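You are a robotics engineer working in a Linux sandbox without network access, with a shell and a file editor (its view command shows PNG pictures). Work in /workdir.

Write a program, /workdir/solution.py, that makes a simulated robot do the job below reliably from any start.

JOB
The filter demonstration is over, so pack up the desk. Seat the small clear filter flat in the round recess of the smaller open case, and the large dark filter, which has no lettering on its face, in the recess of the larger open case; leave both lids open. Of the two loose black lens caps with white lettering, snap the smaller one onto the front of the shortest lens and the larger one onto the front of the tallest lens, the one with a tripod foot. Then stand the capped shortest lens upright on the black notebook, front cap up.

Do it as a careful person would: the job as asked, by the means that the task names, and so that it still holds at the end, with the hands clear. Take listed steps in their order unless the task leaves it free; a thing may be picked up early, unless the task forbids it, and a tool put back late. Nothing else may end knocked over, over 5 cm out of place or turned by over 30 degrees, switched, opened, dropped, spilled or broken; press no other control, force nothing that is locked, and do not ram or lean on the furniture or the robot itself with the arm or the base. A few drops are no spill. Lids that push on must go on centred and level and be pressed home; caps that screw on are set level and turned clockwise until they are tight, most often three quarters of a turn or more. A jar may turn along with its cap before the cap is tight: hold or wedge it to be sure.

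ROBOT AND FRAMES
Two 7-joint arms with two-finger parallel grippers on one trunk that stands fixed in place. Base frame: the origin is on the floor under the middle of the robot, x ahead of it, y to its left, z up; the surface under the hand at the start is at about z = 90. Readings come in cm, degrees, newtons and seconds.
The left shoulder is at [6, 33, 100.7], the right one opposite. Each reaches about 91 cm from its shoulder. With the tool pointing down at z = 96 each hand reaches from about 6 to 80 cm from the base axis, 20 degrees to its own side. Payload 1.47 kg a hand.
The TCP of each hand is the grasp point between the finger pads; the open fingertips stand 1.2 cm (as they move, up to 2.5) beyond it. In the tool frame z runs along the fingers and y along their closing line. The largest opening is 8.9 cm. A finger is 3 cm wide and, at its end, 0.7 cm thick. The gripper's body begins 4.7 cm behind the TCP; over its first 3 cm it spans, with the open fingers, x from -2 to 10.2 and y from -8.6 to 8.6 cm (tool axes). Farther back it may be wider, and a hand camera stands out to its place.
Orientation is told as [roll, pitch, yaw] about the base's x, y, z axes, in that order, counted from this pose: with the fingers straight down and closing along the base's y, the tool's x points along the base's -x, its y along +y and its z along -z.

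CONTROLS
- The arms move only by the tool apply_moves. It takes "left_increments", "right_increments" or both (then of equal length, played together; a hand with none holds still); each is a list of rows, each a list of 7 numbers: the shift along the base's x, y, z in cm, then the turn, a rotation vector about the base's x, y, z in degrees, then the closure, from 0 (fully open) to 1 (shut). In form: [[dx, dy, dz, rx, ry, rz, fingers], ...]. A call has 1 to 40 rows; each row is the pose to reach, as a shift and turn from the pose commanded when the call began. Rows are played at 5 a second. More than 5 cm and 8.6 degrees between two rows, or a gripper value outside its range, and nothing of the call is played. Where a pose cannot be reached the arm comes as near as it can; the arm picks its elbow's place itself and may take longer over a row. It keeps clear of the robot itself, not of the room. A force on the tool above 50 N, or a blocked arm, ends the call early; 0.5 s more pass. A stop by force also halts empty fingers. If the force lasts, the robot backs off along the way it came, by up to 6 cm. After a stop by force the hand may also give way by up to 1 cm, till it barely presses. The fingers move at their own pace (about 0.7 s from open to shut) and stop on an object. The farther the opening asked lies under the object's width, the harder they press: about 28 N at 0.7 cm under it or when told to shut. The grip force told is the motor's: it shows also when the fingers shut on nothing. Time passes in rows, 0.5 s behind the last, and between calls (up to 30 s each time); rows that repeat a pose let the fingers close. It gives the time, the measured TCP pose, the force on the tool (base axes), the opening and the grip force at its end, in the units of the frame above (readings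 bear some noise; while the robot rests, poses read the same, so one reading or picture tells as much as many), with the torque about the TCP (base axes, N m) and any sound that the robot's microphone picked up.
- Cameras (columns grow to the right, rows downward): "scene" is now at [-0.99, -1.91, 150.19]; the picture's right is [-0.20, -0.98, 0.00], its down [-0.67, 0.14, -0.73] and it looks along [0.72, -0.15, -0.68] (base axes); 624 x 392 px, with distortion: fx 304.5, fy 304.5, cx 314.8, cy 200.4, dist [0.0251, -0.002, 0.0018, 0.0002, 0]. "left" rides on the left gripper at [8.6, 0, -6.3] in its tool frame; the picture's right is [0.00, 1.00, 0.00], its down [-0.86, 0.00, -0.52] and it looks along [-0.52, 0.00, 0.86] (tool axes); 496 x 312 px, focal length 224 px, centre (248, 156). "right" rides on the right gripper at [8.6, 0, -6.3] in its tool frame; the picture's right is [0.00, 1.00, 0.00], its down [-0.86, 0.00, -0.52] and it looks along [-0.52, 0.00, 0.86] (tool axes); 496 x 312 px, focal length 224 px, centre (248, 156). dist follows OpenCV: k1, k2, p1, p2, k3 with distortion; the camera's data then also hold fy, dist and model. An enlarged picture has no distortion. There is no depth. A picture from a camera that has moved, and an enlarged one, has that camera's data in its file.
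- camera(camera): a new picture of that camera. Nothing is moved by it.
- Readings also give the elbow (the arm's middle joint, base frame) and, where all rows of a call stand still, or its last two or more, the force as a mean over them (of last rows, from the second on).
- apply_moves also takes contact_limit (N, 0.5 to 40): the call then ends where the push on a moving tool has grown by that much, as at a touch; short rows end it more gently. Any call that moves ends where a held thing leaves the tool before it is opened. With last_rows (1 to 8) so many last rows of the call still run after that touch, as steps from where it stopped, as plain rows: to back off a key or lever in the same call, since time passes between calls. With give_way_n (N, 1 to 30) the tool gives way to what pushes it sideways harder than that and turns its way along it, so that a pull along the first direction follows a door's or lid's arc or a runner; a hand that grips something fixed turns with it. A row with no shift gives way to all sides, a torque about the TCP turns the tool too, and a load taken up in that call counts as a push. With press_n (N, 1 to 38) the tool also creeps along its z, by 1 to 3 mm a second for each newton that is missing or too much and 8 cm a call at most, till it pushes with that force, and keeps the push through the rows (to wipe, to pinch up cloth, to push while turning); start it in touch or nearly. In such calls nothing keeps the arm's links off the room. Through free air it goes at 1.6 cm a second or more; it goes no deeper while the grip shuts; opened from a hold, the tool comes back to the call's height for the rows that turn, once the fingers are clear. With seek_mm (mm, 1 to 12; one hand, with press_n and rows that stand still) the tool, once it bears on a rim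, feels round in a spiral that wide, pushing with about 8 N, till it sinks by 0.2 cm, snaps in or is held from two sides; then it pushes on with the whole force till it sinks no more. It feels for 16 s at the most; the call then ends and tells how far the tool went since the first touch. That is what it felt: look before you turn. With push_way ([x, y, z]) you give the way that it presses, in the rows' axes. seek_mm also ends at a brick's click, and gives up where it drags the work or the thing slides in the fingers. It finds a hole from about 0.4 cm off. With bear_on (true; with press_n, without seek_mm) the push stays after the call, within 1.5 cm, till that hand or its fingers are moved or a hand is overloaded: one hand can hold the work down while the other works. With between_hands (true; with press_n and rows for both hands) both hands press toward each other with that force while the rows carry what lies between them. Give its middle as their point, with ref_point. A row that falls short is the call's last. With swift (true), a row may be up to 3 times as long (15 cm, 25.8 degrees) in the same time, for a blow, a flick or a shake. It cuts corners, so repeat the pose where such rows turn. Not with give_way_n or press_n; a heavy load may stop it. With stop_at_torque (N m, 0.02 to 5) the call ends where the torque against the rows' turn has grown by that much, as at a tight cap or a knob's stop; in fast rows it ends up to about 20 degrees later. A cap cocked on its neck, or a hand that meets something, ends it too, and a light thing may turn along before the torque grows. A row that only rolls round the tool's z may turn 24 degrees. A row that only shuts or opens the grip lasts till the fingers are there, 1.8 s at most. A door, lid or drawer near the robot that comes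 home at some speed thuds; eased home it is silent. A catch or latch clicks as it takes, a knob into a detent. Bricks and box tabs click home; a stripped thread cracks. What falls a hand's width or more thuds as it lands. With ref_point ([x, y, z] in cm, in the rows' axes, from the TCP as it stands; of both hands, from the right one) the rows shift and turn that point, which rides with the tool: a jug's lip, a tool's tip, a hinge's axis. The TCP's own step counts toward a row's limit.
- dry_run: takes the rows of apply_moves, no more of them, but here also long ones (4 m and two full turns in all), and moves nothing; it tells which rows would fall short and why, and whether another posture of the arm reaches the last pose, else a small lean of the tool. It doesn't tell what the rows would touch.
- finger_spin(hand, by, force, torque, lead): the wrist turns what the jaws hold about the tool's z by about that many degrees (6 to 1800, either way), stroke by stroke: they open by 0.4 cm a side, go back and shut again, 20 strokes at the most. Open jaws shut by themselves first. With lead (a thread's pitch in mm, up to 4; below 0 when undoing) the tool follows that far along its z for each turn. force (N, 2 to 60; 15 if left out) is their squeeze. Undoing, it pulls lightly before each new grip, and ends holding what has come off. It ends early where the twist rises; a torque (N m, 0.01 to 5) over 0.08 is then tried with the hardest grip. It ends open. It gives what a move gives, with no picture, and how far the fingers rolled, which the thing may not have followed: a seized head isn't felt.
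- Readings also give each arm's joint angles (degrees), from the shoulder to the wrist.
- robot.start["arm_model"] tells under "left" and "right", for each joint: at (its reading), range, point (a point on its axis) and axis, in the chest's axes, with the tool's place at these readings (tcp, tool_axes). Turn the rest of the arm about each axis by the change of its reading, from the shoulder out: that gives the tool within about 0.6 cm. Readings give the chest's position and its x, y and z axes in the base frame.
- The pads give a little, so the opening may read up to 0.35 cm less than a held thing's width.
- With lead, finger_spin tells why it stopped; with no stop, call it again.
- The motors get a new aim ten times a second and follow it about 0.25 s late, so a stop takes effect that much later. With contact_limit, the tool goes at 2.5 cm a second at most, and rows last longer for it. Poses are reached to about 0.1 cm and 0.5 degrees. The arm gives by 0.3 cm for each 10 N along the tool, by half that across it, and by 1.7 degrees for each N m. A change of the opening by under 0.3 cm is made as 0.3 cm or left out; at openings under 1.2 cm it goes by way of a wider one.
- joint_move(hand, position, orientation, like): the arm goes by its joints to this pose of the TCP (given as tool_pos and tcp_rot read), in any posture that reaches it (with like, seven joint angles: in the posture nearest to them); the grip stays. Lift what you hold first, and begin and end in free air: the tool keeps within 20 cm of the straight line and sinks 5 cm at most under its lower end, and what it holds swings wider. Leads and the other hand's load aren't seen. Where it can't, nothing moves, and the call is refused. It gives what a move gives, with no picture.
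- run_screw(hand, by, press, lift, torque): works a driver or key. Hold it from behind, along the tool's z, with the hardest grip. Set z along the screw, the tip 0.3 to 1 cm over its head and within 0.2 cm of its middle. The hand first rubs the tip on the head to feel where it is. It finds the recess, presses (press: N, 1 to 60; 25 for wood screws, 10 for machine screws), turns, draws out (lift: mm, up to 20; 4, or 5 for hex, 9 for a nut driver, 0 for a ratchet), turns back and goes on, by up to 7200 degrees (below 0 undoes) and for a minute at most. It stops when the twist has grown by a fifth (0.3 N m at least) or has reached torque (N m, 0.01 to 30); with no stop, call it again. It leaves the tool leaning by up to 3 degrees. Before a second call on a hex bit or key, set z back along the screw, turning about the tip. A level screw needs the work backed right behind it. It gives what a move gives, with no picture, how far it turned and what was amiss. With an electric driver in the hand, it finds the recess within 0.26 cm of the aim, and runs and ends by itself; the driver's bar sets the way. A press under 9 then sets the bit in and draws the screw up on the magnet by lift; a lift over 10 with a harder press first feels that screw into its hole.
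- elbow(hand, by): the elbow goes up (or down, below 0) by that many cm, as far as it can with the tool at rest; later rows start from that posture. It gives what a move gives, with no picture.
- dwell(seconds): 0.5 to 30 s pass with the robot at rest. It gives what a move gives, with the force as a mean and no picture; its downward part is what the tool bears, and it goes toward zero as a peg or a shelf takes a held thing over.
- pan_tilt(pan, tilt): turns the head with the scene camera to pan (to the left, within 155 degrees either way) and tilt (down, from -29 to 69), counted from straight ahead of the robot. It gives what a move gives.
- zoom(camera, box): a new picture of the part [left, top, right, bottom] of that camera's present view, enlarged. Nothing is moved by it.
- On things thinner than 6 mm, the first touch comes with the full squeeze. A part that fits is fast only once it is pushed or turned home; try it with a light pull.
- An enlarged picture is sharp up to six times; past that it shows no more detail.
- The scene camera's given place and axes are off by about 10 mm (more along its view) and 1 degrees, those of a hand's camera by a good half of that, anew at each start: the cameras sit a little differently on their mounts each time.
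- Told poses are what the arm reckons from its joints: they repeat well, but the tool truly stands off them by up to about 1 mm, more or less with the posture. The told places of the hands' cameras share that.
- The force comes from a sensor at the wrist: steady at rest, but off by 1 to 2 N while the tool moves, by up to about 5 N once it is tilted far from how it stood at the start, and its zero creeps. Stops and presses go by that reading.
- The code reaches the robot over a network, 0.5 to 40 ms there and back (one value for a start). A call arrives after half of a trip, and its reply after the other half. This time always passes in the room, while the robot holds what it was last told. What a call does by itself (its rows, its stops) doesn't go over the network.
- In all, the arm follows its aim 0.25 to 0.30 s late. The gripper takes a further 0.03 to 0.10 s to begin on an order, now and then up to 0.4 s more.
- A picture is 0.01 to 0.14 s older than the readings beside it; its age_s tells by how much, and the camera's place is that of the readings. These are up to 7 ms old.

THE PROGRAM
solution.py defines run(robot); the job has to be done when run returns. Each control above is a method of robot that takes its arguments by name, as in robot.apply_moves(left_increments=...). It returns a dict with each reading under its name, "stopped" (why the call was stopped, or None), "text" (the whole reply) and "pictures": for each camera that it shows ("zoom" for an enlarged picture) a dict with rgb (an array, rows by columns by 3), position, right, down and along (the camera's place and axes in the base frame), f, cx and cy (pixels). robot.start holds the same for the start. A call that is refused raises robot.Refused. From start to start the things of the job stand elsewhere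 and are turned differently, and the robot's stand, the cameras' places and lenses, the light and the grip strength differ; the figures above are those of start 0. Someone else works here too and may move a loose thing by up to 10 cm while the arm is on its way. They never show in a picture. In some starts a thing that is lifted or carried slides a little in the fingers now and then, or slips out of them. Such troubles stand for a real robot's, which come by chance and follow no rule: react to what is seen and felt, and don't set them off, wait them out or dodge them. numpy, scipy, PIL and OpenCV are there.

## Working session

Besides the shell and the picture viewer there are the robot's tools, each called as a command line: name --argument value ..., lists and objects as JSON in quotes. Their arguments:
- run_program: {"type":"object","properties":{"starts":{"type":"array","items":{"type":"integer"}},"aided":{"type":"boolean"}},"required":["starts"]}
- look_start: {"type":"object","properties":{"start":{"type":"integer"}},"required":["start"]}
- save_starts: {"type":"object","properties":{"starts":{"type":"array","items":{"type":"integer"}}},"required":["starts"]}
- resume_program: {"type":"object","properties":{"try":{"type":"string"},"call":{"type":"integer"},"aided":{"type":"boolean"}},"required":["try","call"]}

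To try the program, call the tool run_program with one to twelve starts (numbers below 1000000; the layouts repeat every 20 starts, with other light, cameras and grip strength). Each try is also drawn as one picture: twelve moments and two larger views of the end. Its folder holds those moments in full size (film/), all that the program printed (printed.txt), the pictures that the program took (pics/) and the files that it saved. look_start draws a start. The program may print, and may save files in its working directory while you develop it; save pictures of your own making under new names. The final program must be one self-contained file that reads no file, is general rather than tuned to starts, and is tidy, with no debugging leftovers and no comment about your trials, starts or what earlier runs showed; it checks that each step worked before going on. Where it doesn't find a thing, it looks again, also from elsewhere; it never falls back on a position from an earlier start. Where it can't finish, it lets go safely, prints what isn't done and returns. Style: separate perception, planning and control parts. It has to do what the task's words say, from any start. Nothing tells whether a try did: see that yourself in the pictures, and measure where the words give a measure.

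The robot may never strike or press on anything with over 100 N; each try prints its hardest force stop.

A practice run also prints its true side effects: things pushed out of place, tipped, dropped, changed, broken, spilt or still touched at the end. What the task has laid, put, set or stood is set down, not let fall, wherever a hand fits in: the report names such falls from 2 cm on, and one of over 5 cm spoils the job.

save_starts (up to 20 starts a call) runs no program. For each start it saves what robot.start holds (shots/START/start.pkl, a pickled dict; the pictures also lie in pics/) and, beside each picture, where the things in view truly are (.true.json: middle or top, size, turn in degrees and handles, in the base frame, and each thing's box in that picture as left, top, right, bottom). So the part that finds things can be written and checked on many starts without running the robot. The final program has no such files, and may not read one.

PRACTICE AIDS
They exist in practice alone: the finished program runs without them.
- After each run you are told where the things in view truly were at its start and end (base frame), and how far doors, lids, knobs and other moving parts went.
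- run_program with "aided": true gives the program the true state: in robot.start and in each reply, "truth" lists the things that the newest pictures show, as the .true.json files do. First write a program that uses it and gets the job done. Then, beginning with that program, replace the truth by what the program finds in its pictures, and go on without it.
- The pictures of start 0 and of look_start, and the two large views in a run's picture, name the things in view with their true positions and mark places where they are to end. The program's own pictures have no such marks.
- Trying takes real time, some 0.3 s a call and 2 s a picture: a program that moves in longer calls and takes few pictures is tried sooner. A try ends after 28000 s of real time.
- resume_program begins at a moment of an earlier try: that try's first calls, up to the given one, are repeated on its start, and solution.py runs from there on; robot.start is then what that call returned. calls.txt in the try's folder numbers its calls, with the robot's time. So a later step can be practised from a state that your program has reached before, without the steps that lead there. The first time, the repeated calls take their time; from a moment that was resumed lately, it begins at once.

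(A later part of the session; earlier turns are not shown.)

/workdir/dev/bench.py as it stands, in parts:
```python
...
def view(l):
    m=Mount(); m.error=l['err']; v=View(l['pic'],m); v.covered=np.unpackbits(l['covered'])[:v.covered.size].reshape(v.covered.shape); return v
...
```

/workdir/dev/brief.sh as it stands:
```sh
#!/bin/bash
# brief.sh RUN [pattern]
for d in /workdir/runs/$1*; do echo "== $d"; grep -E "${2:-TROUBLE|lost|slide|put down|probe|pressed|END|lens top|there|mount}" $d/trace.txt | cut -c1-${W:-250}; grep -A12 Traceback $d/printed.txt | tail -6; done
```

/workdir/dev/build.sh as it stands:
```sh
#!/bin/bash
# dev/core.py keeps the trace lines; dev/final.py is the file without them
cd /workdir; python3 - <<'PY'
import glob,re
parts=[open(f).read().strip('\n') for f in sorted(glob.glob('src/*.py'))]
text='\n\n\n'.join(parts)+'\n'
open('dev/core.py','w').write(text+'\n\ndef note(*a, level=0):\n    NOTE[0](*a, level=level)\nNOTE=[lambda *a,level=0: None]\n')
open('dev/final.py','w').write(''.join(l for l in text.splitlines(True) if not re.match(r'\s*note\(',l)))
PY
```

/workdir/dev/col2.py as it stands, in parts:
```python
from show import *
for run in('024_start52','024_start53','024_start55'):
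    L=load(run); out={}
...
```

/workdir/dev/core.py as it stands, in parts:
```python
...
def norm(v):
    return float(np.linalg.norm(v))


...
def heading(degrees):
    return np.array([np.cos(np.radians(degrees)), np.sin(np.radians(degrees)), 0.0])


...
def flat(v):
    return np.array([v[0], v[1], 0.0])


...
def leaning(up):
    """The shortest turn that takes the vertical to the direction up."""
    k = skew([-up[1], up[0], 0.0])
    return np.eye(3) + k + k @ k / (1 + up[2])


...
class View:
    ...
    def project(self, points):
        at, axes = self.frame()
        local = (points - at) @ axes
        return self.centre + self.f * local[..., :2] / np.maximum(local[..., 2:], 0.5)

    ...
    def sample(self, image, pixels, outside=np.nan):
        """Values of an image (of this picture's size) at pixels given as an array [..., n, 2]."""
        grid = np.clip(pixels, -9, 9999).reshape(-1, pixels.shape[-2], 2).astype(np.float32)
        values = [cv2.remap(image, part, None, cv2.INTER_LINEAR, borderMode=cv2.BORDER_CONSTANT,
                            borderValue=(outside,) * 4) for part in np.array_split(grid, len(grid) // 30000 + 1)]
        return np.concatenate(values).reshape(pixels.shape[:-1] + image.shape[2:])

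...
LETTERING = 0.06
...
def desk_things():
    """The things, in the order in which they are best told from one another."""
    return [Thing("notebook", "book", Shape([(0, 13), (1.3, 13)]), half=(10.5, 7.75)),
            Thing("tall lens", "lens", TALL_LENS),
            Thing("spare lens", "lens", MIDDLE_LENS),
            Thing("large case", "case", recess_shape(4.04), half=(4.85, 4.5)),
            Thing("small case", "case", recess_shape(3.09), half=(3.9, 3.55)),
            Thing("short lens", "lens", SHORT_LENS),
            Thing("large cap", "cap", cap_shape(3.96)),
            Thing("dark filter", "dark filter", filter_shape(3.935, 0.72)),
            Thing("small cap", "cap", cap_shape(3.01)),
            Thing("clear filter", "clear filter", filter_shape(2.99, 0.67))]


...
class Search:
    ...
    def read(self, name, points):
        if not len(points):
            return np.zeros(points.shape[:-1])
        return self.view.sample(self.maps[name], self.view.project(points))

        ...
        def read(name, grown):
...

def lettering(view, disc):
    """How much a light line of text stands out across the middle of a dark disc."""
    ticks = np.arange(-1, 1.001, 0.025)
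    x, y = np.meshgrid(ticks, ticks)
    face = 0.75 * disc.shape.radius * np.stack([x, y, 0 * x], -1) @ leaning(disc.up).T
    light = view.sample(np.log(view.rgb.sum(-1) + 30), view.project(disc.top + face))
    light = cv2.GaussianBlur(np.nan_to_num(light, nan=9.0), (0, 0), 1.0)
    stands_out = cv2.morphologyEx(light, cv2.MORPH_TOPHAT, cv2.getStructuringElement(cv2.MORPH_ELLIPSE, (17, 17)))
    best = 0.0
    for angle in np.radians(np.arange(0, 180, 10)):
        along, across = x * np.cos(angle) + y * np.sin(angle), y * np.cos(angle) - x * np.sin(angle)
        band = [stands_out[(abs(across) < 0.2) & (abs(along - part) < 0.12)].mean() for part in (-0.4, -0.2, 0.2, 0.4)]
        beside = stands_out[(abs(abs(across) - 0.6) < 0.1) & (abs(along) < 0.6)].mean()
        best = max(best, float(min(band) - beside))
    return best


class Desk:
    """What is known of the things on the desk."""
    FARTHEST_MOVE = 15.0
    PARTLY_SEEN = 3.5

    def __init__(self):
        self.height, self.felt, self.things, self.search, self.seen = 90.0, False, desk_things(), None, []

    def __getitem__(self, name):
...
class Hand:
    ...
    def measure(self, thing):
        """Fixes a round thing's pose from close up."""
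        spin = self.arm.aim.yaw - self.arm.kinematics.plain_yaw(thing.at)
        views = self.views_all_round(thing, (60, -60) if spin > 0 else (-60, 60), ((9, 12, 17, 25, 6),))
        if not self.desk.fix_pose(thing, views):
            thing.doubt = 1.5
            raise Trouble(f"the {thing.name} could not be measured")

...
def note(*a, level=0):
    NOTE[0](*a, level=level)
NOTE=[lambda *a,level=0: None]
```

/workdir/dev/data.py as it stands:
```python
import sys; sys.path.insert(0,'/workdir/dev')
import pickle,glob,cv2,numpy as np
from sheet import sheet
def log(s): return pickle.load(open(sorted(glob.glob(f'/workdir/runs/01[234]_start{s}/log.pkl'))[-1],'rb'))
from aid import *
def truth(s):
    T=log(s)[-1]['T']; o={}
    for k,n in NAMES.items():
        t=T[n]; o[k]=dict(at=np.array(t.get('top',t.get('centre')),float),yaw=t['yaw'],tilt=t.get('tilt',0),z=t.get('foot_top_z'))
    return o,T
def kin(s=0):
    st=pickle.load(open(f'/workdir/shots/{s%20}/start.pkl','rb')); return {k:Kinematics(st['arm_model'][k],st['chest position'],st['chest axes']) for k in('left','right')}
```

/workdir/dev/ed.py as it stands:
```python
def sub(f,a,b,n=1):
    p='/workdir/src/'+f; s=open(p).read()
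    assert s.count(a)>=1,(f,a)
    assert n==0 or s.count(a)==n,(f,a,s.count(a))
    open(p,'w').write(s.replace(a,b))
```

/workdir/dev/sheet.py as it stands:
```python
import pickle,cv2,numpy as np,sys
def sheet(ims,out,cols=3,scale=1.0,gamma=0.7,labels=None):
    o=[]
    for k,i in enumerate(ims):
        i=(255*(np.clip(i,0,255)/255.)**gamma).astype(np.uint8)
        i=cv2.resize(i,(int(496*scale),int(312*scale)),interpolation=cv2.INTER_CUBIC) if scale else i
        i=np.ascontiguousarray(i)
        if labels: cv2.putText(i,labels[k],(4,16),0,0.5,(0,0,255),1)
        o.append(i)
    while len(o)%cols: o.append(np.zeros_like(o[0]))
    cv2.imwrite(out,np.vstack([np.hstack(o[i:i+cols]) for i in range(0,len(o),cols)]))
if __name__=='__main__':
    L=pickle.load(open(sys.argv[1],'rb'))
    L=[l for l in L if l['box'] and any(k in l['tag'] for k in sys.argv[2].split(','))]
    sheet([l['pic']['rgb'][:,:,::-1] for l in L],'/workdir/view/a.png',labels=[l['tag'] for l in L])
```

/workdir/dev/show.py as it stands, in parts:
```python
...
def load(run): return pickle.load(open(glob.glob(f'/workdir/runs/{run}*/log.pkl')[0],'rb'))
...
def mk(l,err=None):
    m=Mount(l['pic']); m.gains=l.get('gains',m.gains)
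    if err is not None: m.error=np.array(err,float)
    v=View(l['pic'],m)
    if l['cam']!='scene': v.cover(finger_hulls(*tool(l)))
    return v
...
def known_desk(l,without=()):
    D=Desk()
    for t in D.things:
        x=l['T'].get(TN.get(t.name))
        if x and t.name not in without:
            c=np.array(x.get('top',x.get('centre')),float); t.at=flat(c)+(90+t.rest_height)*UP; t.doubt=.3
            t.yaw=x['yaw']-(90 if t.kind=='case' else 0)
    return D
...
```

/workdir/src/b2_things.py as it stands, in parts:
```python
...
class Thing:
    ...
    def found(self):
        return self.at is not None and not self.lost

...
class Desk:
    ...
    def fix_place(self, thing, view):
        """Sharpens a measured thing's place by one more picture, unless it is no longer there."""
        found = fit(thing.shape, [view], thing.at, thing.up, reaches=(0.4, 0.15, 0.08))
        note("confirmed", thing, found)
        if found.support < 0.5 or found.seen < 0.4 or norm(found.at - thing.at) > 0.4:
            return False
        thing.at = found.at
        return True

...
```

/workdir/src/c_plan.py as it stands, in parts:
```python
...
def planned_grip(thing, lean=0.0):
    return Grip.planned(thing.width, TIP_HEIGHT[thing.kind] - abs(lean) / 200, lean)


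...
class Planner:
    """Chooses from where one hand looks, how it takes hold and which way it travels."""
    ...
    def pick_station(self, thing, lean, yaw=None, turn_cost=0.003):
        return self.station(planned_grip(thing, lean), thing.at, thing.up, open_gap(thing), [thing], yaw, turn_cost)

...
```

run_program --starts '[52,53,60,68,69,74]' --aided true

```text
start 52: the program ran to its end; ended at 797 s after 519 calls; force stops 0; side effects: none; picture: runs/030_start52/film.png
truly, at the start (base frame, cm): 58mm UV filter middle [48.7, -1.8, 90.3], turned -75.0 degrees; 58mm UV filter case top [42.2, 7.9, 90.3], turned 84.0 degrees; 77mm polarizing filter middle [49.0, -8.0, 90.6], turned -90.0 degrees; 77mm polarizing filter case top [64.0, -8.0, 90.3], turned 90.0 degrees; standard prime lens middle [58.0, -21.0, 93.6], turned -90.0 degrees; telephoto zoom lens middle [62.0, 20.0, 101.5], turned -90.0 degrees; standard prime rear cap middle [58.0, -21.0, 90.7], turned -90.0 degrees; notebook middle [62.0, -38.0, 90.6], turned -90.0 degrees; telephoto lens focus ring middle [62.0, 20.0, 107.3], turned to 0.0 degrees (shut 0.0, open 110.0); 58mm UV filter case middle [42.2, 7.9, 90.4], turned 84.0 degrees; telephoto lens zoom ring middle [62.0, 20.0, 102.5], turned to 0.0 degrees (shut 0.0, open 80.0); 58mm UV filter case lid middle [50.0, 7.1, 90.5], turned to 175.0 degrees (shut 0.0, open 175.0); telephoto zoom front cap middle [48.0, 20.0, 90.4], turned -90.0 degrees; 77mm polarizer ring middle [49.0, -8.0, 91.0], turned to 0.0 degrees (shut 0.0, open 360.0); standard prime front cap middle [47.0, -24.0, 90.4], turned -90.0 degrees
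truly, at the end (base frame, cm): 58mm UV filter middle [42.2, 7.8, 90.7], turned -72.0 degrees; 58mm UV filter case top [42.3, 7.9, 90.3], turned 84.0 degrees; 77mm polarizing filter middle [64.0, -8.0, 90.5], turned -88.0 degrees; 77mm polarizing filter case top [64.0, -8.0, 90.3], turned 90.0 degrees; standard prime lens middle [62.4, -38.1, 94.9], turned -89.0 degrees; telephoto zoom lens middle [62.0, 20.0, 101.5], turned -90.0 degrees; standard prime rear cap middle [62.4, -38.1, 92.0], turned -89.0 degrees; notebook middle [62.0, -38.0, 90.6], turned -90.0 degrees
truly, parts that move: telephoto lens focus ring turns from 0 (shut) to 110 (open) degrees: 0 at the start, 0 to 0 on the way, 0 at the end; telephoto lens zoom ring turns from 0 (shut) to 80 (open) degrees: 0 at the start, 0 to 0 on the way, 0 at the end; 58mm UV filter case lid turns from 0 (shut) to 175 (open) degrees: 175 at the start, 175 to 175 on the way, 175 at the end; 77mm polarizer ring turns from 0 (shut) to 360 (open) degrees: 0 at the start, -1.5 to 0 on the way, -1.5 at the end; tripod collar turns from 0 (shut) to 90 (open) degrees: 0 at the start, 0 to 0 on the way, 0 at the end; standard lens focus ring turns from 0 (shut) to 110 (open) degrees: 0 at the start, 0 to 0 on the way, 0 at the end; 77mm polarizing filter case lid turns from 0 (shut) to 175 (open) degrees: 175 at the start, 175 to 175 on the way, 175 at the end; 58mm neutral density filter case lid turns from 0 (shut) to 175 (open) degrees: -0 at the start, -0 to -0 on the way, -0 at the end
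cpu 15 pics 76

start 53: the program ran to its end; ended at 862 s after 581 calls; force stops 0; side effects: none; picture: runs/030_start53/film.png
truly, at the start (base frame, cm): 58mm UV filter middle [36.7, 8.2, 90.3], turned 56.0 degrees; 58mm UV filter case top [55.4, 24.2, 90.3], turned -98.0 degrees; 77mm polarizing filter middle [39.2, 6.9, 90.9], turned -90.0 degrees; 77mm polarizing filter case top [54.0, 7.0, 90.3], turned 90.0 degrees; standard prime lens middle [48.0, -6.0, 93.6], turned -90.0 degrees; telephoto zoom lens middle [52.0, 35.0, 101.5], turned -90.0 degrees; standard prime rear cap middle [48.0, -6.0, 90.7], turned -90.0 degrees; notebook middle [52.4, -24.1, 90.6], turned 17.0 degrees; telephoto lens focus ring middle [52.0, 35.0, 107.3], turned to 0.0 degrees (shut 0.0, open 110.0); telephoto lens zoom ring middle [52.0, 35.0, 102.5], turned to 0.0 degrees (shut 0.0, open 80.0); tripod collar middle [52.0, 33.6, 97.2], turned to 0.0 degrees (shut 0.0, open 90.0); 58mm UV filter case lid middle [47.6, 25.3, 90.5], turned to 175.0 degrees (shut 0.0, open 175.0); standard lens focus ring middle [48.0, -6.0, 94.9], turned to 0.0 degrees (shut 0.0, open 110.0); telephoto zoom front cap middle [38.0, 35.0, 90.4], turned -90.0 degrees; telephoto zoom rear cap middle [52.0, 35.0, 90.7], turned -90.0 degrees; 77mm polarizer ring middle [39.2, 6.9, 91.3], turned to -0.0 degrees (shut 0.0, open 360.0)
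truly, at the end (base frame, cm): 58mm UV filter middle [57.0, 20.3, 90.7], turned 82.0 degrees; 58mm UV filter case top [57.0, 20.3, 90.3], turned -99.0 degrees; 77mm polarizing filter middle [53.9, 7.0, 90.5], turned -61.0 degrees; 77mm polarizing filter case top [53.9, 7.0, 90.3], turned 89.0 degrees; standard prime lens middle [52.9, -24.1, 94.9], turned -96.0 degrees; telephoto zoom lens middle [52.0, 35.0, 101.5], turned -90.0 degrees; standard prime rear cap middle [52.9, -24.1, 92.0], turned -96.0 degrees; notebook middle [52.4, -24.1, 90.6], turned 17.0 degrees
truly, parts that move: telephoto lens focus ring turns from 0 (shut) to 110 (open) degrees: 0 at the start, 0 to 0 on the way, 0 at the end; telephoto lens zoom ring turns from 0 (shut) to 80 (open) degrees: 0 at the start, 0 to 0 on the way, 0 at the end; tripod collar turns from 0 (shut) to 90 (open) degrees: 0 at the start, 0 to 0 on the way, 0 at the end; 58mm UV filter case lid turns from 0 (shut) to 175 (open) degrees: 175 at the start, 174.9 to 175 on the way, 175 at the end; standard lens focus ring turns from 0 (shut) to 110 (open) degrees: 0 at the start, 0 to 0.9 on the way, 0.9 at the end; 77mm polarizer ring turns from 0 (shut) to 360 (open) degrees: -0 at the start, -0.2 to 0.1 on the way, -0.1 at the end; 77mm polarizing filter case lid turns from 0 (shut) to 175 (open) degrees: 175 at the start, 175 to 175 on the way, 175 at the end; 58mm neutral density filter case lid turns from 0 (shut) to 175 (open) degrees: -0 at the start, -0 to -0 on the way, -0 at the end
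cpu 18 pics 83

start 60: the program ran to its end; ended at 1008 s after 641 calls; force stops 0; side effects: tele cap was dropped, not set down; picture: runs/030_start60/film.png
truly, at the start (base frame, cm): 58mm UV filter middle [42.4, -4.5, 90.3], turned -67.0 degrees; 58mm UV filter case top [59.4, 1.5, 90.3], turned 147.0 degrees; 77mm polarizing filter middle [34.0, -13.0, 90.2], turned -90.0 degrees; 77mm polarizing filter case top [49.0, -13.0, 90.3], turned 90.0 degrees; standard prime lens middle [43.0, -26.0, 93.6], turned -90.0 degrees; telephoto zoom lens middle [47.0, 15.0, 101.5], turned -90.0 degrees; standard prime rear cap middle [43.0, -26.0, 90.7], turned -90.0 degrees; notebook middle [47.0, -43.0, 90.6], turned -90.0 degrees; telephoto lens focus ring middle [47.0, 15.0, 107.3], turned to 0.0 degrees (shut 0.0, open 110.0); telephoto lens zoom ring middle [47.0, 15.0, 102.5], turned to 0.0 degrees (shut 0.0, open 80.0); tripod collar middle [47.0, 13.6, 97.2], turned to 0.0 degrees (shut 0.0, open 90.0); telephoto zoom rear cap middle [47.0, 15.0, 90.7], turned -90.0 degrees; 58mm UV filter case middle [59.4, 1.5, 90.4], turned 147.0 degrees; telephoto zoom front cap middle [33.0, 15.0, 90.4], turned -90.0 degrees; 58mm UV filter case lid middle [63.6, 8.1, 90.5], turned to 175.0 degrees (shut 0.0, open 175.0); 77mm polarizing filter case middle [49.0, -13.0, 90.4], turned 90.0 degrees
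truly, at the end (base frame, cm): 58mm UV filter middle [59.4, 1.5, 90.7], turned -32.0 degrees; 58mm UV filter case top [59.4, 1.5, 90.3], turned 148.0 degrees; 77mm polarizing filter middle [49.0, -13.0, 90.5], turned -54.0 degrees; 77mm polarizing filter case top [49.0, -13.0, 90.3], turned 90.0 degrees; standard prime lens middle [47.2, -43.1, 94.9], turned -94.0 degrees; telephoto zoom lens middle [47.0, 15.0, 101.5], turned -90.0 degrees; standard prime rear cap middle [47.2, -43.1, 92.0], turned -94.0 degrees; notebook middle [47.0, -43.0, 90.6], turned -90.0 degrees
truly, parts that move: telephoto lens focus ring turns from 0 (shut) to 110 (open) degrees: 0 at the start, 0 to 0 on the way, 0 at the end; telephoto lens zoom ring turns from 0 (shut) to 80 (open) degrees: 0 at the start, 0 to 0 on the way, 0 at the end; tripod collar turns from 0 (shut) to 90 (open) degrees: 0 at the start, 0 to 0 on the way, 0 at the end; 58mm UV filter case lid turns from 0 (shut) to 175 (open) degrees: 175 at the start, 175 to 175 on the way, 175 at the end; standard lens focus ring turns from 0 (shut) to 110 (open) degrees: 0 at the start, 0 to 0 on the way, 0 at the end; 77mm polarizer ring turns from 0 (shut) to 360 (open) degrees: -0 at the start, -0.4 to 0.1 on the way, -0.4 at the end; 58mm neutral density filter case lid turns from 0 (shut) to 175 (open) degrees: -0 at the start, -0 to -0 on the way, -0 at the end; 77mm polarizing filter case lid turns from 0 (shut) to 175 (open) degrees: 175 at the start, 175 to 175 on the way, 175 at the end
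Not done: putting the large cap on the tall lens; neither hand can take the large cap.
cpu 21 pics 123

start 68: the program ran to its end; ended at 854 s after 569 calls; force stops 0; side effects: none; picture: runs/030_start68/film.png
truly, at the start (base frame, cm): 58mm UV filter middle [38.0, 14.7, 90.3], turned 99.0 degrees; 58mm UV filter case top [67.1, 19.5, 90.3], turned 164.0 degrees; 77mm polarizing filter middle [34.0, -3.0, 90.2], turned -90.0 degrees; 77mm polarizing filter case top [49.0, -3.0, 90.3], turned 90.0 degrees; standard prime lens middle [43.0, -16.0, 93.6], turned -90.0 degrees; telephoto zoom lens middle [47.0, 25.0, 101.5], turned -90.0 degrees; standard prime rear cap middle [43.0, -16.0, 90.7], turned -90.0 degrees; notebook middle [47.0, -33.0, 90.6], turned -90.0 degrees; telephoto lens focus ring middle [47.0, 25.0, 107.3], turned to 0.0 degrees (shut 0.0, open 110.0); telephoto lens zoom ring middle [47.0, 25.0, 102.5], turned to 0.0 degrees (shut 0.0, open 80.0); tripod collar middle [47.0, 23.6, 97.2], turned to 0.0 degrees (shut 0.0, open 90.0); telephoto zoom front cap middle [33.0, 25.0, 90.4], turned -90.0 degrees; standard lens focus ring middle [43.0, -16.0, 94.9], turned to 0.0 degrees (shut 0.0, open 110.0); standard prime front cap middle [32.0, -19.0, 90.4], turned -90.0 degrees; telephoto zoom rear cap middle [47.0, 25.0, 90.7], turned -90.0 degrees; 77mm polarizer ring middle [34.0, -3.0, 90.6], turned to -0.0 degrees (shut 0.0, open 360.0)
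truly, at the end (base frame, cm): 58mm UV filter middle [67.2, 19.4, 90.7], turned 169.0 degrees; 58mm UV filter case top [67.2, 19.5, 90.3], turned 164.0 degrees; 77mm polarizing filter middle [49.1, -3.0, 90.5], turned -58.0 degrees; 77mm polarizing filter case top [49.1, -3.0, 90.3], turned 90.0 degrees; standard prime lens middle [47.4, -33.3, 94.9], turned -93.0 degrees; telephoto zoom lens middle [47.0, 25.0, 101.5], turned -90.0 degrees; standard prime rear cap middle [47.4, -33.3, 92.0], turned -93.0 degrees; notebook middle [47.0, -33.0, 90.6], turned -90.0 degrees
truly, parts that move: telephoto lens focus ring turns from 0 (shut) to 110 (open) degrees: 0 at the start, 0 to 0 on the way, 0 at the end; telephoto lens zoom ring turns from 0 (shut) to 80 (open) degrees: 0 at the start, 0 to 0 on the way, 0 at the end; tripod collar turns from 0 (shut) to 90 (open) degrees: 0 at the start, 0 to 0 on the way, 0 at the end; standard lens focus ring turns from 0 (shut) to 110 (open) degrees: 0 at the start, 0 to 0.2 on the way, 0.2 at the end; 77mm polarizer ring turns from 0 (shut) to 360 (open) degrees: -0 at the start, -0.4 to -0 on the way, -0.4 at the end; 77mm polarizing filter case lid turns from 0 (shut) to 175 (open) degrees: 175 at the start, 175 to 175 on the way, 175 at the end; 58mm polarizing filter case lid turns from 0 (shut) to 175 (open) degrees: -0 at the start, -0 to -0 on the way, -0 at the end; 58mm neutral density filter case lid turns from 0 (shut) to 175 (open) degrees: -0 at the start, -0 to -0 on the way, -0 at the end
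cpu 15 pics 83

start 69: the program ran to its end; ended at 725 s after 480 calls; force stops 0; side effects: none; picture: runs/030_start69/film.png
truly, at the start (base frame, cm): 58mm UV filter middle [18.3, 47.3, 90.3], turned 4.0 degrees; 58mm UV filter case top [30.7, 71.1, 90.3], turned 175.0 degrees; 77mm polarizing filter middle [33.2, 36.1, 90.2], turned -45.0 degrees; 77mm polarizing filter case top [43.8, 46.7, 90.3], turned 135.0 degrees; standard prime lens middle [48.8, 33.3, 93.6], turned -45.0 degrees; telephoto zoom lens middle [22.6, 65.1, 101.5], turned -45.0 degrees; standard prime rear cap middle [48.8, 33.3, 90.7], turned -45.0 degrees; notebook middle [65.0, 23.7, 90.6], turned -142.0 degrees; standard prime front cap middle [43.1, 23.4, 90.4], turned -45.0 degrees; 77mm polarizer ring middle [33.2, 36.1, 90.6], turned to -0.0 degrees (shut 0.0, open 360.0); telephoto lens focus ring middle [22.6, 65.1, 107.3], turned to 0.0 degrees (shut 0.0, open 110.0); standard lens focus ring middle [48.8, 33.3, 94.9], turned to 0.0 degrees (shut 0.0, open 110.0)
truly, at the end (base frame, cm): 58mm UV filter middle [34.5, 72.6, 90.7], turned 28.0 degrees; 58mm UV filter case top [34.5, 72.7, 90.3], turned 177.0 degrees; 77mm polarizing filter middle [43.9, 46.7, 90.5], turned -22.0 degrees; 77mm polarizing filter case top [43.9, 46.7, 90.3], turned 135.0 degrees; standard prime lens middle [65.0, 23.8, 94.9], turned -52.0 degrees; telephoto zoom lens middle [22.6, 65.1, 101.5], turned -45.0 degrees; standard prime rear cap middle [65.0, 23.8, 92.0], turned -52.0 degrees; notebook middle [65.0, 23.7, 90.6], turned -142.0 degrees; telephoto zoom front cap middle [22.6, 65.1, 112.4], turned -49.0 degrees; telephoto lens focus ring middle [22.6,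 65.1, 107.3], turned to 0.0 degrees (shut 0.0, open 110.0); telephoto lens zoom ring middle [22.6, 65.1, 102.5], turned to 0.0 degrees (shut 0.0, open 80.0); tripod collar middle [23.6, 64.2, 97.2], turned to 0.0 degrees (shut 0.0, open 90.0); telephoto zoom rear cap middle [22.6, 65.1, 90.7], turned -45.0 degrees
truly, parts that move: 77mm polarizer ring turns from 0 (shut) to 360 (open) degrees: -0 at the start, -0.3 to -0 on the way, -0.3 at the end; telephoto lens focus ring turns from 0 (shut) to 110 (open) degrees: 0 at the start, 0 to 0 on the way, 0 at the end; standard lens focus ring turns from 0 (shut) to 110 (open) degrees: 0 at the start, 0 to 1.2 on the way, 1.2 at the end; telephoto lens zoom ring turns from 0 (shut) to 80 (open) degrees: 0 at the start, 0 to 0 on the way, 0 at the end; tripod collar turns from 0 (shut) to 90 (open) degrees: 0 at the start, 0 to 0 on the way, 0 at the end; 77mm polarizing filter case lid turns from 0 (shut) to 175 (open) degrees: 175 at the start, 175 to 175 on the way, 175 at the end; 58mm neutral density filter case lid turns from 0 (shut) to 175 (open) degrees: -0 at the start, -0 to -0 on the way, -0 at the end; 58mm UV filter case lid turns from 0 (shut) to 175 (open) degrees: 175 at the start, 175 to 175 on the way, 175 at the end
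cpu 17 pics 76

start 74: the program ran to its end; ended at 969 s after 641 calls; force stops 0; side effects: none; picture: runs/030_start74/film.png
truly, at the start (base frame, cm): 58mm UV filter middle [28.5, 3.8, 90.3], turned 115.0 degrees; 58mm UV filter case top [66.1, 9.7, 90.3], turned 48.0 degrees; 77mm polarizing filter middle [34.0, -13.0, 90.2], turned -90.0 degrees; 77mm polarizing filter case top [49.0, -13.0, 90.3], turned 90.0 degrees; standard prime lens middle [43.0, -26.0, 93.6], turned -90.0 degrees; telephoto zoom lens middle [47.0, 15.0, 101.5], turned -90.0 degrees; standard prime rear cap middle [43.0, -26.0, 90.7], turned -90.0 degrees; notebook middle [47.0, -43.0, 90.6], turned -90.0 degrees; telephoto lens focus ring middle [47.0, 15.0, 107.3], turned to 0.0 degrees (shut 0.0, open 110.0); standard lens focus ring middle [43.0, -26.0, 94.9], turned to 0.0 degrees (shut 0.0, open 110.0); telephoto lens zoom ring middle [47.0, 15.0, 102.5], turned to 0.0 degrees (shut 0.0, open 80.0); 77mm polarizer ring middle [34.0, -13.0, 90.6], turned to -0.0 degrees (shut 0.0, open 360.0); standard prime front cap middle [32.0, -29.0, 90.4], turned -90.0 degrees; tripod collar middle [47.0, 13.6, 97.2], turned to 0.0 degrees (shut 0.0, open 90.0); 77mm polarizing filter case middle [49.0, -13.0, 90.4], turned 90.0 degrees; telephoto zoom front cap middle [33.0, 15.0, 90.4], turned -90.0 degrees
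truly, at the end (base frame, cm): 58mm UV filter middle [66.2, 9.7, 90.7], turned 128.0 degrees; 58mm UV filter case top [66.2, 9.7, 90.3], turned 48.0 degrees; 77mm polarizing filter middle [49.0, -13.0, 90.5], turned -90.0 degrees; 77mm polarizing filter case top [49.0, -13.0, 90.3], turned 90.0 degrees; standard prime lens middle [47.5, -43.3, 94.9], turned -94.0 degrees; telephoto zoom lens middle [47.0, 15.1, 101.5], turned -90.0 degrees; standard prime rear cap middle [47.5, -43.3, 92.0], turned -94.0 degrees; notebook middle [47.0, -43.0, 90.6], turned -90.0 degrees
truly, parts that move: telephoto lens focus ring turns from 0 (shut) to 110 (open) degrees: 0 at the start, 0 to 0 on the way, 0 at the end; standard lens focus ring turns from 0 (shut) to 110 (open) degrees: 0 at the start, 0 to 0 on the way, 0 at the end; telephoto lens zoom ring turns from 0 (shut) to 80 (open) degrees: 0 at the start, 0 to 0 on the way, 0 at the end; 77mm polarizer ring turns from 0 (shut) to 360 (open) degrees: -0 at the start, -0 to 0.3 on the way, 0.3 at the end; tripod collar turns from 0 (shut) to 90 (open) degrees: 0 at the start, 0 to 0 on the way, 0 at the end; 77mm polarizing filter case lid turns from 0 (shut) to 175 (open) degrees: 175 at the start, 175 to 175 on the way, 175 at the end; 58mm polarizing filter case lid turns from 0 (shut) to 175 (open) degrees: -0 at the start, -0 to -0 on the way, -0 at the end; 58mm neutral density filter case lid turns from 0 (shut) to 175 (open) degrees: -0 at the start, -0 to -0 on the way, -0 at the end
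cpu 18 pics 102
```

```bash
cd /workdir; W=240 dev/brief.sh 030 'TROUBLE|END|probe|pressed|fell|put down|on lens|slide' | sed 's/; the commanded pose.*//; s/clear filter/CF/g; s/dark filter/DF/g'
```

```text
== /workdir/runs/030_start52
209s #28 put down DF [69.1 -20.0 t0 z90.0 y-89.0] [ 69.  -19.9  90. ] 0.04
387s #45 probe CF 0.39 0.72 0.04
509s #53 probe DF 0.35 0.74 0.05
608s #61 pressed 20 True 0.17 [ 0.26 -0.13 -0.  ]
721s #69 pressed 20 True 0.17 [-0.    0.09  0.  ]
END CF: [ 0.  -0.1  0.3] t0/0 z[90.3, 91.0] | DF: [0.  0.  0.1] t0/0 z[90.3, 90.8] | small cap: [0.  0.  2.9] t0/0 z[97.4, 98.2] | large cap: [ 0.   0.  10.9] t0/0 z[112.0, 112.7] | short lens: [ 0.4 -0.1  4.3] t0/0 z[92.
== /workdir/runs/030_start53
212s #28 put down DF [37.3 18.8 t0 z90.0 y-87.0] [37.3 18.8 90.1] 0.10
265s #37 slide small case [55.4 24.2 t0 z90.0 y-98.0] [ 1.6 -3.9  0. ] 5.16 left (merit 2.78 yaw 120 lean 30)
434s #52 probe CF 0.39 0.68 0.01
572s #60 probe DF 0.37 0.75 0.05
681s #68 pressed 20 True 0.16 [-0.11  0.1  -0.03]
786s #76 pressed 20 True 0.28 [ 0.07  0.11 -0.07]
END CF: [-0.1  0.   0.3] t0/0 z[90.3, 91.0] | DF: [0.  0.  0.1] t0/0 z[90.3, 90.8] | small cap: [0.  0.  2.9] t0/0 z[97.4, 98.2] | large cap: [ 0.   0.  10.8] t0/0 z[112.0, 112.7] | short lens: [0.5 0.  4.3] t0/0 z[92.1, 
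== /workdir/runs/030_start60
348s #41 probe CF 0.32 0.65 0.04
402s #48 TROUBLE the right arm did not arrive: stopped in row 7 (right hand): the held thing left the tool
402s #48 fell DF [39.5 -13.3 t0 z90.0 y-88.0] [ 47.3 -13.9  90. ] [ 47.3 -13.9  96.1]
538s #63 probe DF 0.38 0.72 -0.00
641s #71 pressed 20 True 0.19 [-0.06  0.07 -0.01]
733s #87 TROUBLE the left arm did not arrive: stopped in row 18 (left hand): the held thing left the tool
733s #87 fell large cap [46.7 18.6 t0 z112.2 y15.0] [46.3 18.3 90. ] [ 46.3  18.3 129.3]
744s #87 on lens large cap [46.7 18.6 t0 z112.2 y15.0] 0.31
754s #87 TROUBLE the fingers missed the large cap
820s #98 TROUBLE neither hand can take the large cap
860s #104 TROUBLE neither hand can take the large cap
893s #110 TROUBLE neither hand can take the large cap
938s #116 TROUBLE neither hand can take the large cap
END CF: [0.  0.  0.3] t0/0 z[90.3, 91.0] | DF: [0.  0.  0.1] t0/0 z[90.3, 90.8] | small cap: [0.  0.  2.9] t0/0 z[97.4, 98.2] | large cap: [ -6.    4.2 -11.1] t0/0 z[90.0, 90.8] | short lens: [ 0.2 -0.1  4.3] t0/0 z[92.1,
== /workdir/runs/030_start68
319s #41 probe CF 0.38 0.74 0.08
328s #41 TROUBLE the CF did not lie flat in its recess
340s #41 put down CF [61.2 11.5 t0 z90.0 y110.0] [61.2 11.4 90. ] -0.00
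456s #52 probe CF 0.35 0.68 0.04
557s #60 probe DF 0.35 0.74 0.05
663s #68 pressed 20 True 0.14 [-0.08 -0.06  0.32]
779s #76 pressed 20 True 0.26 [ 0.08  0.01 -0.16]
END CF: [0.  0.  0.3] t0/0 z[90.3, 91.0] | DF: [0.1 0.  0.1] t0/0 z[90.3, 90.8] | small cap: [0.  0.  2.9] t0/0 z[97.4, 98.2] | large cap: [ 0.   0.  10.8] t0/0 z[112.0, 112.7] | short lens: [ 0.4 -0.3  4.3] t0/0 z[92.1, 
== /workdir/runs/030_start69
181s #30 slide small case [30.7 71.1 t0 z90.0 y175.0] [3.9 1.6 0. ] 5.19 left (merit 3.10 yaw 237 lean 15)
352s #45 probe CF 0.41 0.75 0.05
456s #53 probe DF 0.37 0.78 0.07
554s #61 pressed 20 True 0.19 [ 0.05 -0.07  0.08]
655s #69 pressed 20 True 0.18 [-0.02  0.03 -0.02]
END CF: [ 0.  -0.1  0.3] t1/0 z[90.3, 91.1] | DF: [0.  0.  0.1] t0/0 z[90.3, 90.8] | small cap: [0.  0.  2.9] t0/0 z[97.4, 98.2] | large cap: [ 0.   0.  10.9] t0/0 z[112.0, 112.7] | short lens: [0.  0.1 4.3] t0/0 z[92.1, 
== /workdir/runs/030_start74
277s #41 TROUBLE the CF has been moved
395s #52 probe CF 0.37 0.74 0.08
403s #52 TROUBLE the CF did not lie flat in its recess
416s #52 put down CF [60.2 1.8 t0 z90.0 y121.0] [60.2  1.8 90. ] 0.03
553s #63 probe CF 0.38 0.70 0.03
658s #71 probe DF 0.39 0.77 0.04
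775s #87 pressed 20 True 0.28 [ 0.28 -0.06 -0.11]
893s #95 pressed 20 True 0.24 [ 0.01  0.1  -0.06]
END CF: [0.  0.  0.3] t0/0 z[90.3, 91.0] | DF: [0.  0.  0.1] t0/0 z[90.3, 90.8] | small cap: [0.  0.  2.9] t0/0 z[97.4, 98.2] | large cap: [ 0.   0.  10.8] t0/0 z[112.0, 112.7] | short lens: [ 0.5 -0.3  4.3] t0/0 z[92.1, 
```

```bash
cd /workdir; for s in 52 53 60 68 69 74; do echo "== $s"; awk '/gripped large cap/{f=1} f&&/go |confirmed/{print} /touches large|fell/{f=0}' runs/030_start$s/trace.txt | head -4 | sed 's/[()]//g' | cut -c1-200; done; cd dev; python3 -c "
from show import *
L=load('030_start60')
idx=[87,88,89,90,91,92]
sheet([L[i]['pic']['rgb'][...,::-1] for i in idx],'/workdir/view/a.png',labels=[str(i) for i in idx],cols=3,scale=.9)"
```

```text
== 52
671s #68 go left [48.1, 19.9, 117.7, 133, 60.5, 21.3, 117.7, 137, 60.5, 21.3, 117.7, 137]
674s #69 confirmed tall lens [62.0 20.0 t0 z90.8 y-90.0] 0.02,-0.05,89.99 t0.0 s0.83 v0.70
674s #69 go left [60.5, 21.3, 117.7, 137, 62.1, 19.9, 117.7, 137, 62.1, 19.9, 117.4, 137]
== 53
738s #75 go left [38.1, 35.0, 117.7, 224, 50.6, 33.6, 117.7, 222, 50.6, 33.6, 117.7, 222]
741s #76 confirmed tall lens [52.0 35.0 t0 z90.8 y-90.0] 0.08,0.01,90.05 t0.0 s0.84 v0.66
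741s #76 go left [50.6, 33.6, 117.7, 222, 52.1, 35.0, 117.7, 222, 52.1, 35.0, 117.4, 222]
== 60
702s #78 go left [33.0, 14.9, 117.7, 126, 45.8, 16.5, 117.7, 126, 45.8, 16.5, 117.7, 126]
705s #79 confirmed tall lens [47.0 15.0 t0 z90.8 y-90.0] -0.01,-0.09,90.01 t0.0 s0.98 v0.37
705s #80 go left [45.8, 16.5, 123.2, 126, 50.6, 13.3, 123.2, 156, 50.6, 13.3, 123.2, 156]
708s #81 go left [45.2, 15.7, 129.2, 156, 46.6, 18.9, 129.2, 276, 46.6, 18.9, 129.2, 276]
== 68
731s #75 go left [33.0, 25.0, 117.7, 133, 45.5, 26.2, 117.7, 139, 45.5, 26.2, 117.7, 139]
734s #76 confirmed tall lens [47.0 25.0 t0 z90.8 y-90.0] 0.01,-0.05,90.02 t0.0 s0.82 v0.62
734s #76 go left [45.5, 26.2, 117.7, 139, 47.0, 24.9, 117.7, 139, 47.0, 24.9, 117.4, 139]
== 69
606s #68 go left [12.7, 55.2, 117.7, 273, 22.7, 63.1, 117.7, 273, 22.7, 63.1, 117.7, 273]
610s #69 confirmed tall lens [22.6 65.1 t0 z90.8 y-45.0] -0.03,0.00,89.98 t0.0 s0.87 v0.66
610s #69 go left [22.7, 63.1, 117.7, 273, 22.6, 65.1, 117.7, 273, 22.6, 65.1, 117.3, 273]
== 74
837s #94 go left [33.0, 15.0, 117.7, 136, 45.6, 16.3, 117.7, 136, 45.6, 16.3, 117.7, 136]
840s #95 confirmed tall lens [47.0 15.0 t0 z90.8 y-90.0] 0.00,-0.02,90.02 t0.0 s0.76 v0.67
840s #95 go left [45.6, 16.3, 117.7, 136, 47.0, 15.0, 117.7, 136, 47.0, 15.0, 117.3, 136]
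```

View /workdir/view/a.png

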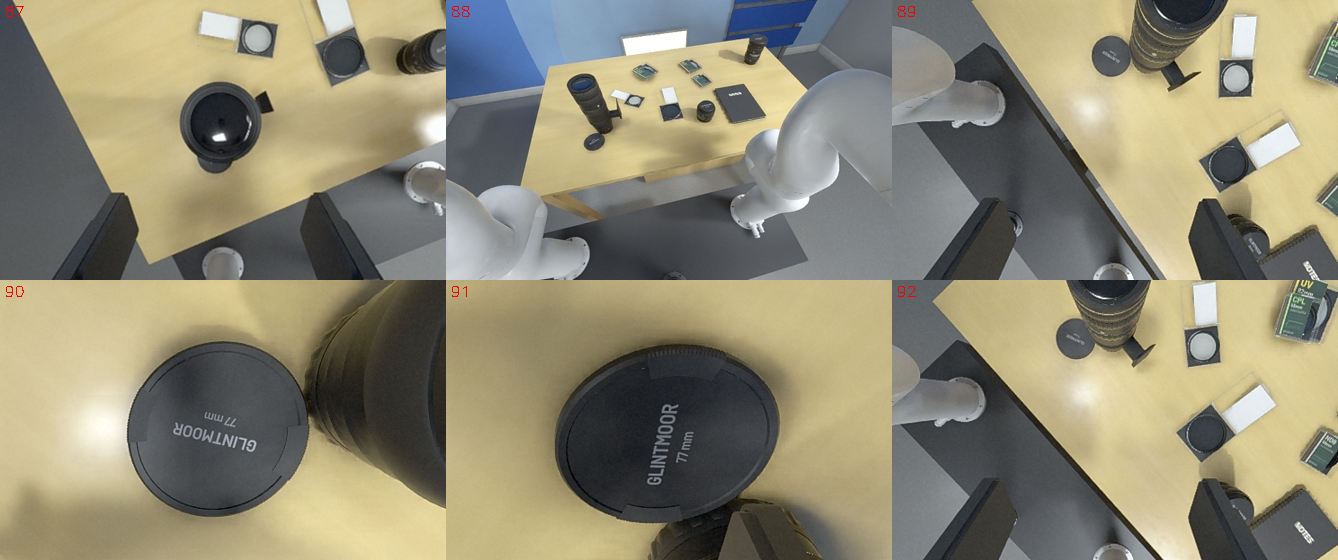

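```bash
cd /workdir/dev; python3 - <<'E'
from ed import sub
sub('c_plan.py','TIP_HEIGHT[thing.kind] - abs(lean) / 200, lean)','TIP_HEIGHT[thing.kind] - (lean / 58) ** 2, lean)')
sub('b2_things.py','if found.support < 0.5 or found.seen < 0.4 or norm(found.at - thing.at) > 0.4:','if found.support < 0.5 or found.support * found.seen < 0.2 or norm(found.at - thing.at) > 0.4:')
E
bash build.sh; cat > t2.py <<'E'
from show import *
from data import kin
L=load('030_start60'); D=known_desk(L[-1]); K=kin(0)
lens=D['tall lens']; lens.doubt=.1; cap=D['large cap']; cap.doubt=.1
for r in(7.2,9,11,13):
    row=[]
    for a in range(0,360,30):
        cap.at=lens.at+r*heading(a); best='--'
        for lean in(0,-14,14,-22,22,-30,30,-38,38):
            st=[s for s in K if Planner(K[s],D,None).pick_station(cap,lean)]
            if st: best=f'{lean}{st[0][0]}'; break
        row.append(best)
    print(r,row)
L=load('021_start49')
E
python3 t2.py; python3 -c "
from show import *
L=load('021_start49')
idx=[90,91,92,93,94,95]
sheet([L[i]['pic']['rgb'][...,::-1] for i in idx],'/workdir/view/a.png',labels=[str(i) for i in idx],cols=3,scale=.9)"
```

```text
7.2 ['-30l', '-30l', '-30l', '-30l', '-30l', '-30l', '-30l', '-30l', '-38l', '--', '--', '--']
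9 ['-22l', '-22l', '-22l', '-22l', '-22l', '-22l', '-22l', '-22l', '-30l', '-38l', '-30l', '-22l']
11 ['-14l', '-14l', '0l', '0l', '0l', '0l', '0l', '0l', '-22l', '-30l', '-22l', '0r']
13 ['-14l', '-14l', '0l', '0l', '0l', '0l', '0l', '0l', '-14l', '-14l', '0r', '0r']
```

View /workdir/view/a.png

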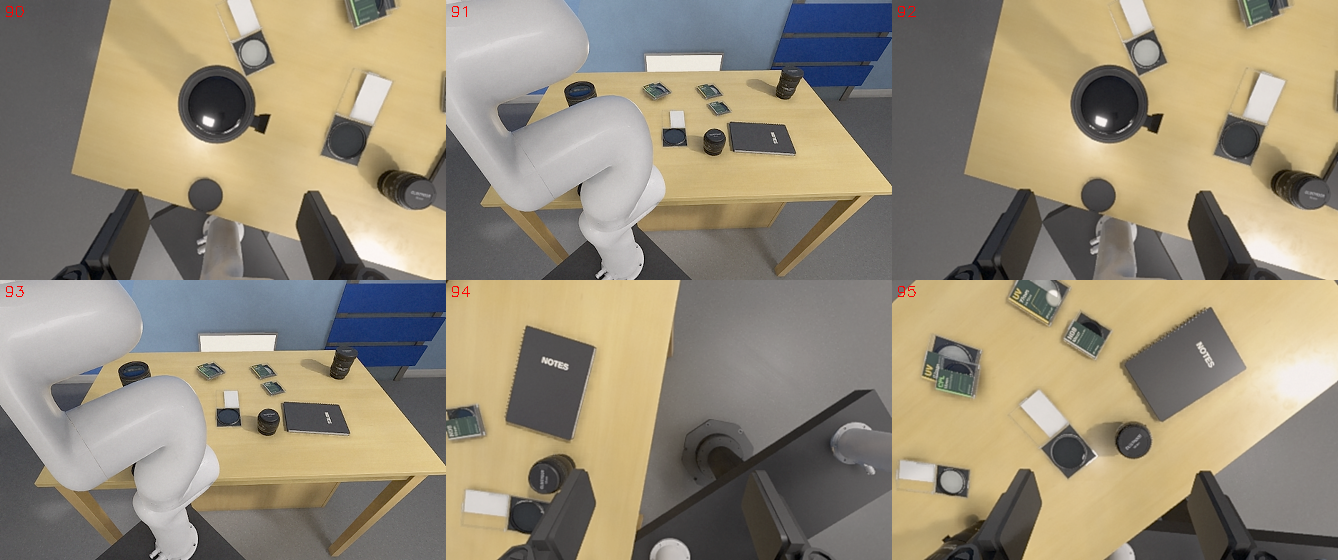

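```bash
cd /workdir/dev; python3 - <<'E'
s=open('/workdir/src/b2_things.py').read()
i=s.index('def lettering(view, disc):'); j=s.index('class Desk:')
s=s[:i]+'''FACE = np.stack(np.meshgrid(np.linspace(-0.75, 0.75, 81), np.linspace(-0.75, 0.75, 81), [0.0]), -1)[:, :, 0]


def light_strokes(view, disc):
    """What stands out as thin and light on a disc's face, at the points of FACE (which are in radii)."""
    points = disc.top + disc.shape.radius * FACE @ leaning(disc.up).T
    light = view.sample(np.log(view.rgb.sum(-1) + 30), view.project(points))
    light = cv2.GaussianBlur(np.nan_to_num(light, nan=9.0), (0, 0), 1.0)
    return cv2.morphologyEx(light, cv2.MORPH_TOPHAT, cv2.getStructuringElement(cv2.MORPH_ELLIPSE, (17, 17)))


def lettering(view, disc):
    """How much a light line of text stands out across the middle of a dark disc."""
    strokes, best = light_strokes(view, disc), 0.0
    for angle in range(0, 180, 10):
        along, across = FACE @ heading(angle), np.abs(FACE @ heading(angle + 90))
        band = [strokes[(across < 0.15) & (abs(along - part) < 0.09)].mean() for part in (-0.3, -0.15, 0.15, 0.3)]
        beside = strokes[(abs(across - 0.45) < 0.075) & (abs(along) < 0.45)].mean()
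        best = max(best, float(min(band) - beside))
    return best


def lettered_place(view, cap, within):
    """Where a cap lies on something dark, near a guess and as high, by the middle of its lettering; or None."""
    radius = cap.shape.radius
    ticks = np.arange(-within, within + 0.1, 0.2 * radius)
    guesses = [replace(cap, at=cap.at + [x, y, 0]) for x, y in product(ticks, ticks) if np.hypot(x, y) <= within]
    guess = max(guesses, key=lambda disc: lettering(view, disc))
    for _ in range(3):
        strokes = light_strokes(view, guess) * (np.linalg.norm(FACE, axis=-1) < 0.6)
        strokes = np.maximum(strokes - strokes.max() / 3, 0) + 1e-9
        guess.at = guess.at + radius * np.average(FACE, (0, 1), np.dstack([strokes] * 3))
    note("lettered", lettering(view, guess))
    return guess.at if lettering(view, guess) > LETTERING else None


'''+s[j:]
open('/workdir/src/b2_things.py','w').write(s)
E
bash build.sh; cat > t3.py <<'E'
from show import *
import core
vals=[]; core.NOTE[0]=lambda *a,level=0: vals.append(a[1]) if a[0]=='lettered' else None
rng=np.random.default_rng(0)
for run in('030_start52','030_start53','030_start68','030_start69','030_start74','024_start55','024_start56'):
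    L=load(run); out=[]; done={}
    for i,l in enumerate(L):
        n=l.get('thing')
        if n in('large cap','small cap','tall lens','short lens','dark filter') and 'views_all_round' in l.get('by',[]) and np.any(l['err']) and done.get(n,0)<2:
            done[n]=done.get(n,0)+1
            v=mk(l,l['err']); D=known_desk(l); t=D[n]
            if t.kind=='cap':
                g=replace(t,at=t.at+flat(rng.uniform(-2,2,3))); p=lettered_place(v,g,4.2)
                out.append(f'{n[0]}c {vals[-1]:.2f} e{norm(p-t.at):.2f}' if p is not None else f'{n} MISSED')
            elif t.kind=='lens':
                g=replace(D['large cap' if n[0]=='t' else 'small cap'],at=t.top); p=lettered_place(v,g,t.shape.radius); out.append(f'{n[0]}L {vals[-1]:.2f}')
            else: out.append(f'DF {lettering(v,t):.2f}')
    print(run,' | '.join(out))
E
time python3 t3.py
```

```text
030_start52 tL 0.11 | lc 0.23 e0.23 | sc 0.36 e0.05 | DF 0.00 | DF 0.00 | sL 0.29 | sc 0.21 e0.27 | tL 0.00 | lc 0.14 e0.19 | sL 0.23
030_start53 tL 0.03 | lc 0.16 e0.29 | sc 0.34 e0.28 | DF 0.00 | DF 0.00 | sL 0.21 | sc 0.31 e0.28 | tL 0.05 | lc 0.15 e0.26 | sL 0.33
030_start68 tL 0.11 | lc 0.14 e0.24 | sc 0.27 e0.04 | DF 0.01 | DF 0.00 | sL 0.30 | sc 0.27 e0.04 | tL 0.00 | lc 0.14 e0.31 | sL 0.24
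030_start69 tL 0.20 | lc 0.21 e0.16 | sc 0.24 e0.21 | DF 0.00 | DF 0.00 | sL 0.14 | sc 0.24 e0.25 | tL 0.00 | lc 0.15 e0.07 | sL 0.23
030_start74 tL 0.07 | lc 0.12 e0.15 | sc 0.22 e0.28 | DF 0.00 | DF 0.00 | sL 0.00 | sc 0.21 e0.31 | sL 0.28 | tL 0.19 | lc 0.12 e0.17
024_start55 tL 0.17 | lc 0.17 e0.29 | sc 0.26 e0.30 | DF 0.00 | DF 0.00 | sL 0.41 | sc 0.27 e0.29 | tL 0.00 | lc 0.16 e0.28 | sL 0.27
024_start56 lc 0.26 e0.10 | sc 0.31 e0.12 | tL 0.14 | lc 0.17 e0.22 | sc 0.18 e0.03 | DF 0.00 | DF 0.00 | sL 0.31 | tL 0.11 | sL 0.19
real	0m28.092s
user	0m27.996s
sys	0m0.164s
```

```bash
cd /workdir/dev; python3 - <<'E'
from ed import sub
sub('b2_things.py','''    radius = cap.shape.radius
    ticks = np.arange(-within''','''    def merit(disc):
        return lettering(view, disc) - 3 * light_strokes(view, disc)[~middle].mean()

    radius, middle = cap.shape.radius, np.linalg.norm(FACE, axis=-1) < 0.6
    ticks = np.arange(-within''')
sub('b2_things.py','max(guesses, key=lambda disc: lettering(view, disc))','max(guesses, key=merit)')
sub('b2_things.py','light_strokes(view, guess) * (np.linalg.norm(FACE, axis=-1) < 0.6)','light_strokes(view, guess) * middle')
sub('b2_things.py','''    note("lettered", lettering(view, guess))
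    return guess.at if lettering(view, guess) > LETTERING else None''','''    note("lettered", merit(guess), lettering(view, guess))
    return guess.at if merit(guess) > -9 else None''')
sub('b2_things.py','''FACE = np.stack(np.meshgrid(np.linspace(-0.75, 0.75, 81), np.linspace(-0.75, 0.75, 81), [0.0]), -1)[:, :, 0]
''','''FACE = np.dstack([*np.mgrid[-0.75:0.75:81j, -0.75:0.75:81j], np.zeros((81, 81))])
''')
sub('b2_things.py','light_strokes(view, disc)[~middle].mean()','light_strokes(view, disc)[~middle & (spread < 0.75)].mean()')
sub('b2_things.py','''    radius, middle = cap.shape.radius, np.linalg.norm(FACE, axis=-1) < 0.6
''','''    radius, spread = cap.shape.radius, np.linalg.norm(FACE, axis=-1)
    middle = spread < 0.6
''')
E
bash build.sh; time python3 t3.py
```

```text
030_start52 tL -0.02 | lc 0.13 e0.22 | sc 0.23 e0.05 | DF 0.00 | DF 0.00 | sL -0.34 | sc 0.13 e0.26 | tL 0.11 | lc 0.05 e0.15 | sL 0.15
030_start53 tL -0.38 | lc 0.10 e0.32 | sc 0.20 e0.21 | DF 0.00 | DF 0.00 | sL -0.50 | sc 0.19 e0.19 | tL -0.37 | lc 0.10 e0.26 | sL 0.21
030_start68 tL -0.05 | lc 0.07 e0.29 | sc 0.19 e0.14 | DF 0.01 | DF 0.00 | sL -0.25 | sc 0.18 e0.15 | tL -0.42 | lc 0.07 e0.30 | sL 0.17
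030_start69 tL -0.34 | lc 0.13 e0.16 | sc 0.10 e0.21 | DF 0.00 | DF 0.00 | sL -0.10 | sc 0.18 e0.13 | tL -0.33 | lc 0.08 e0.07 | sL 0.09
030_start74 tL -0.00 | lc 0.04 e0.15 | sc 0.14 e0.29 | DF 0.00 | DF 0.00 | sL -0.29 | sc 0.14 e0.31 | sL -0.15 | tL -0.10 | lc 0.03 e0.18
024_start55 tL -0.10 | lc 0.10 e0.29 | sc 0.07 e0.29 | DF 0.00 | DF 0.00 | sL 0.05 | sc 0.08 e0.30 | tL -0.24 | lc 0.10 e0.28 | sL 0.15
024_start56 lc 0.18 e0.09 | sc 0.17 e0.12 | tL -0.10 | lc 0.12 e0.21 | sc 0.09 e0.30 | DF 0.00 | DF 0.00 | sL -0.17 | tL -0.15 | sL 0.10
real	0m46.777s
user	0m46.789s
sys	0m0.148s
```

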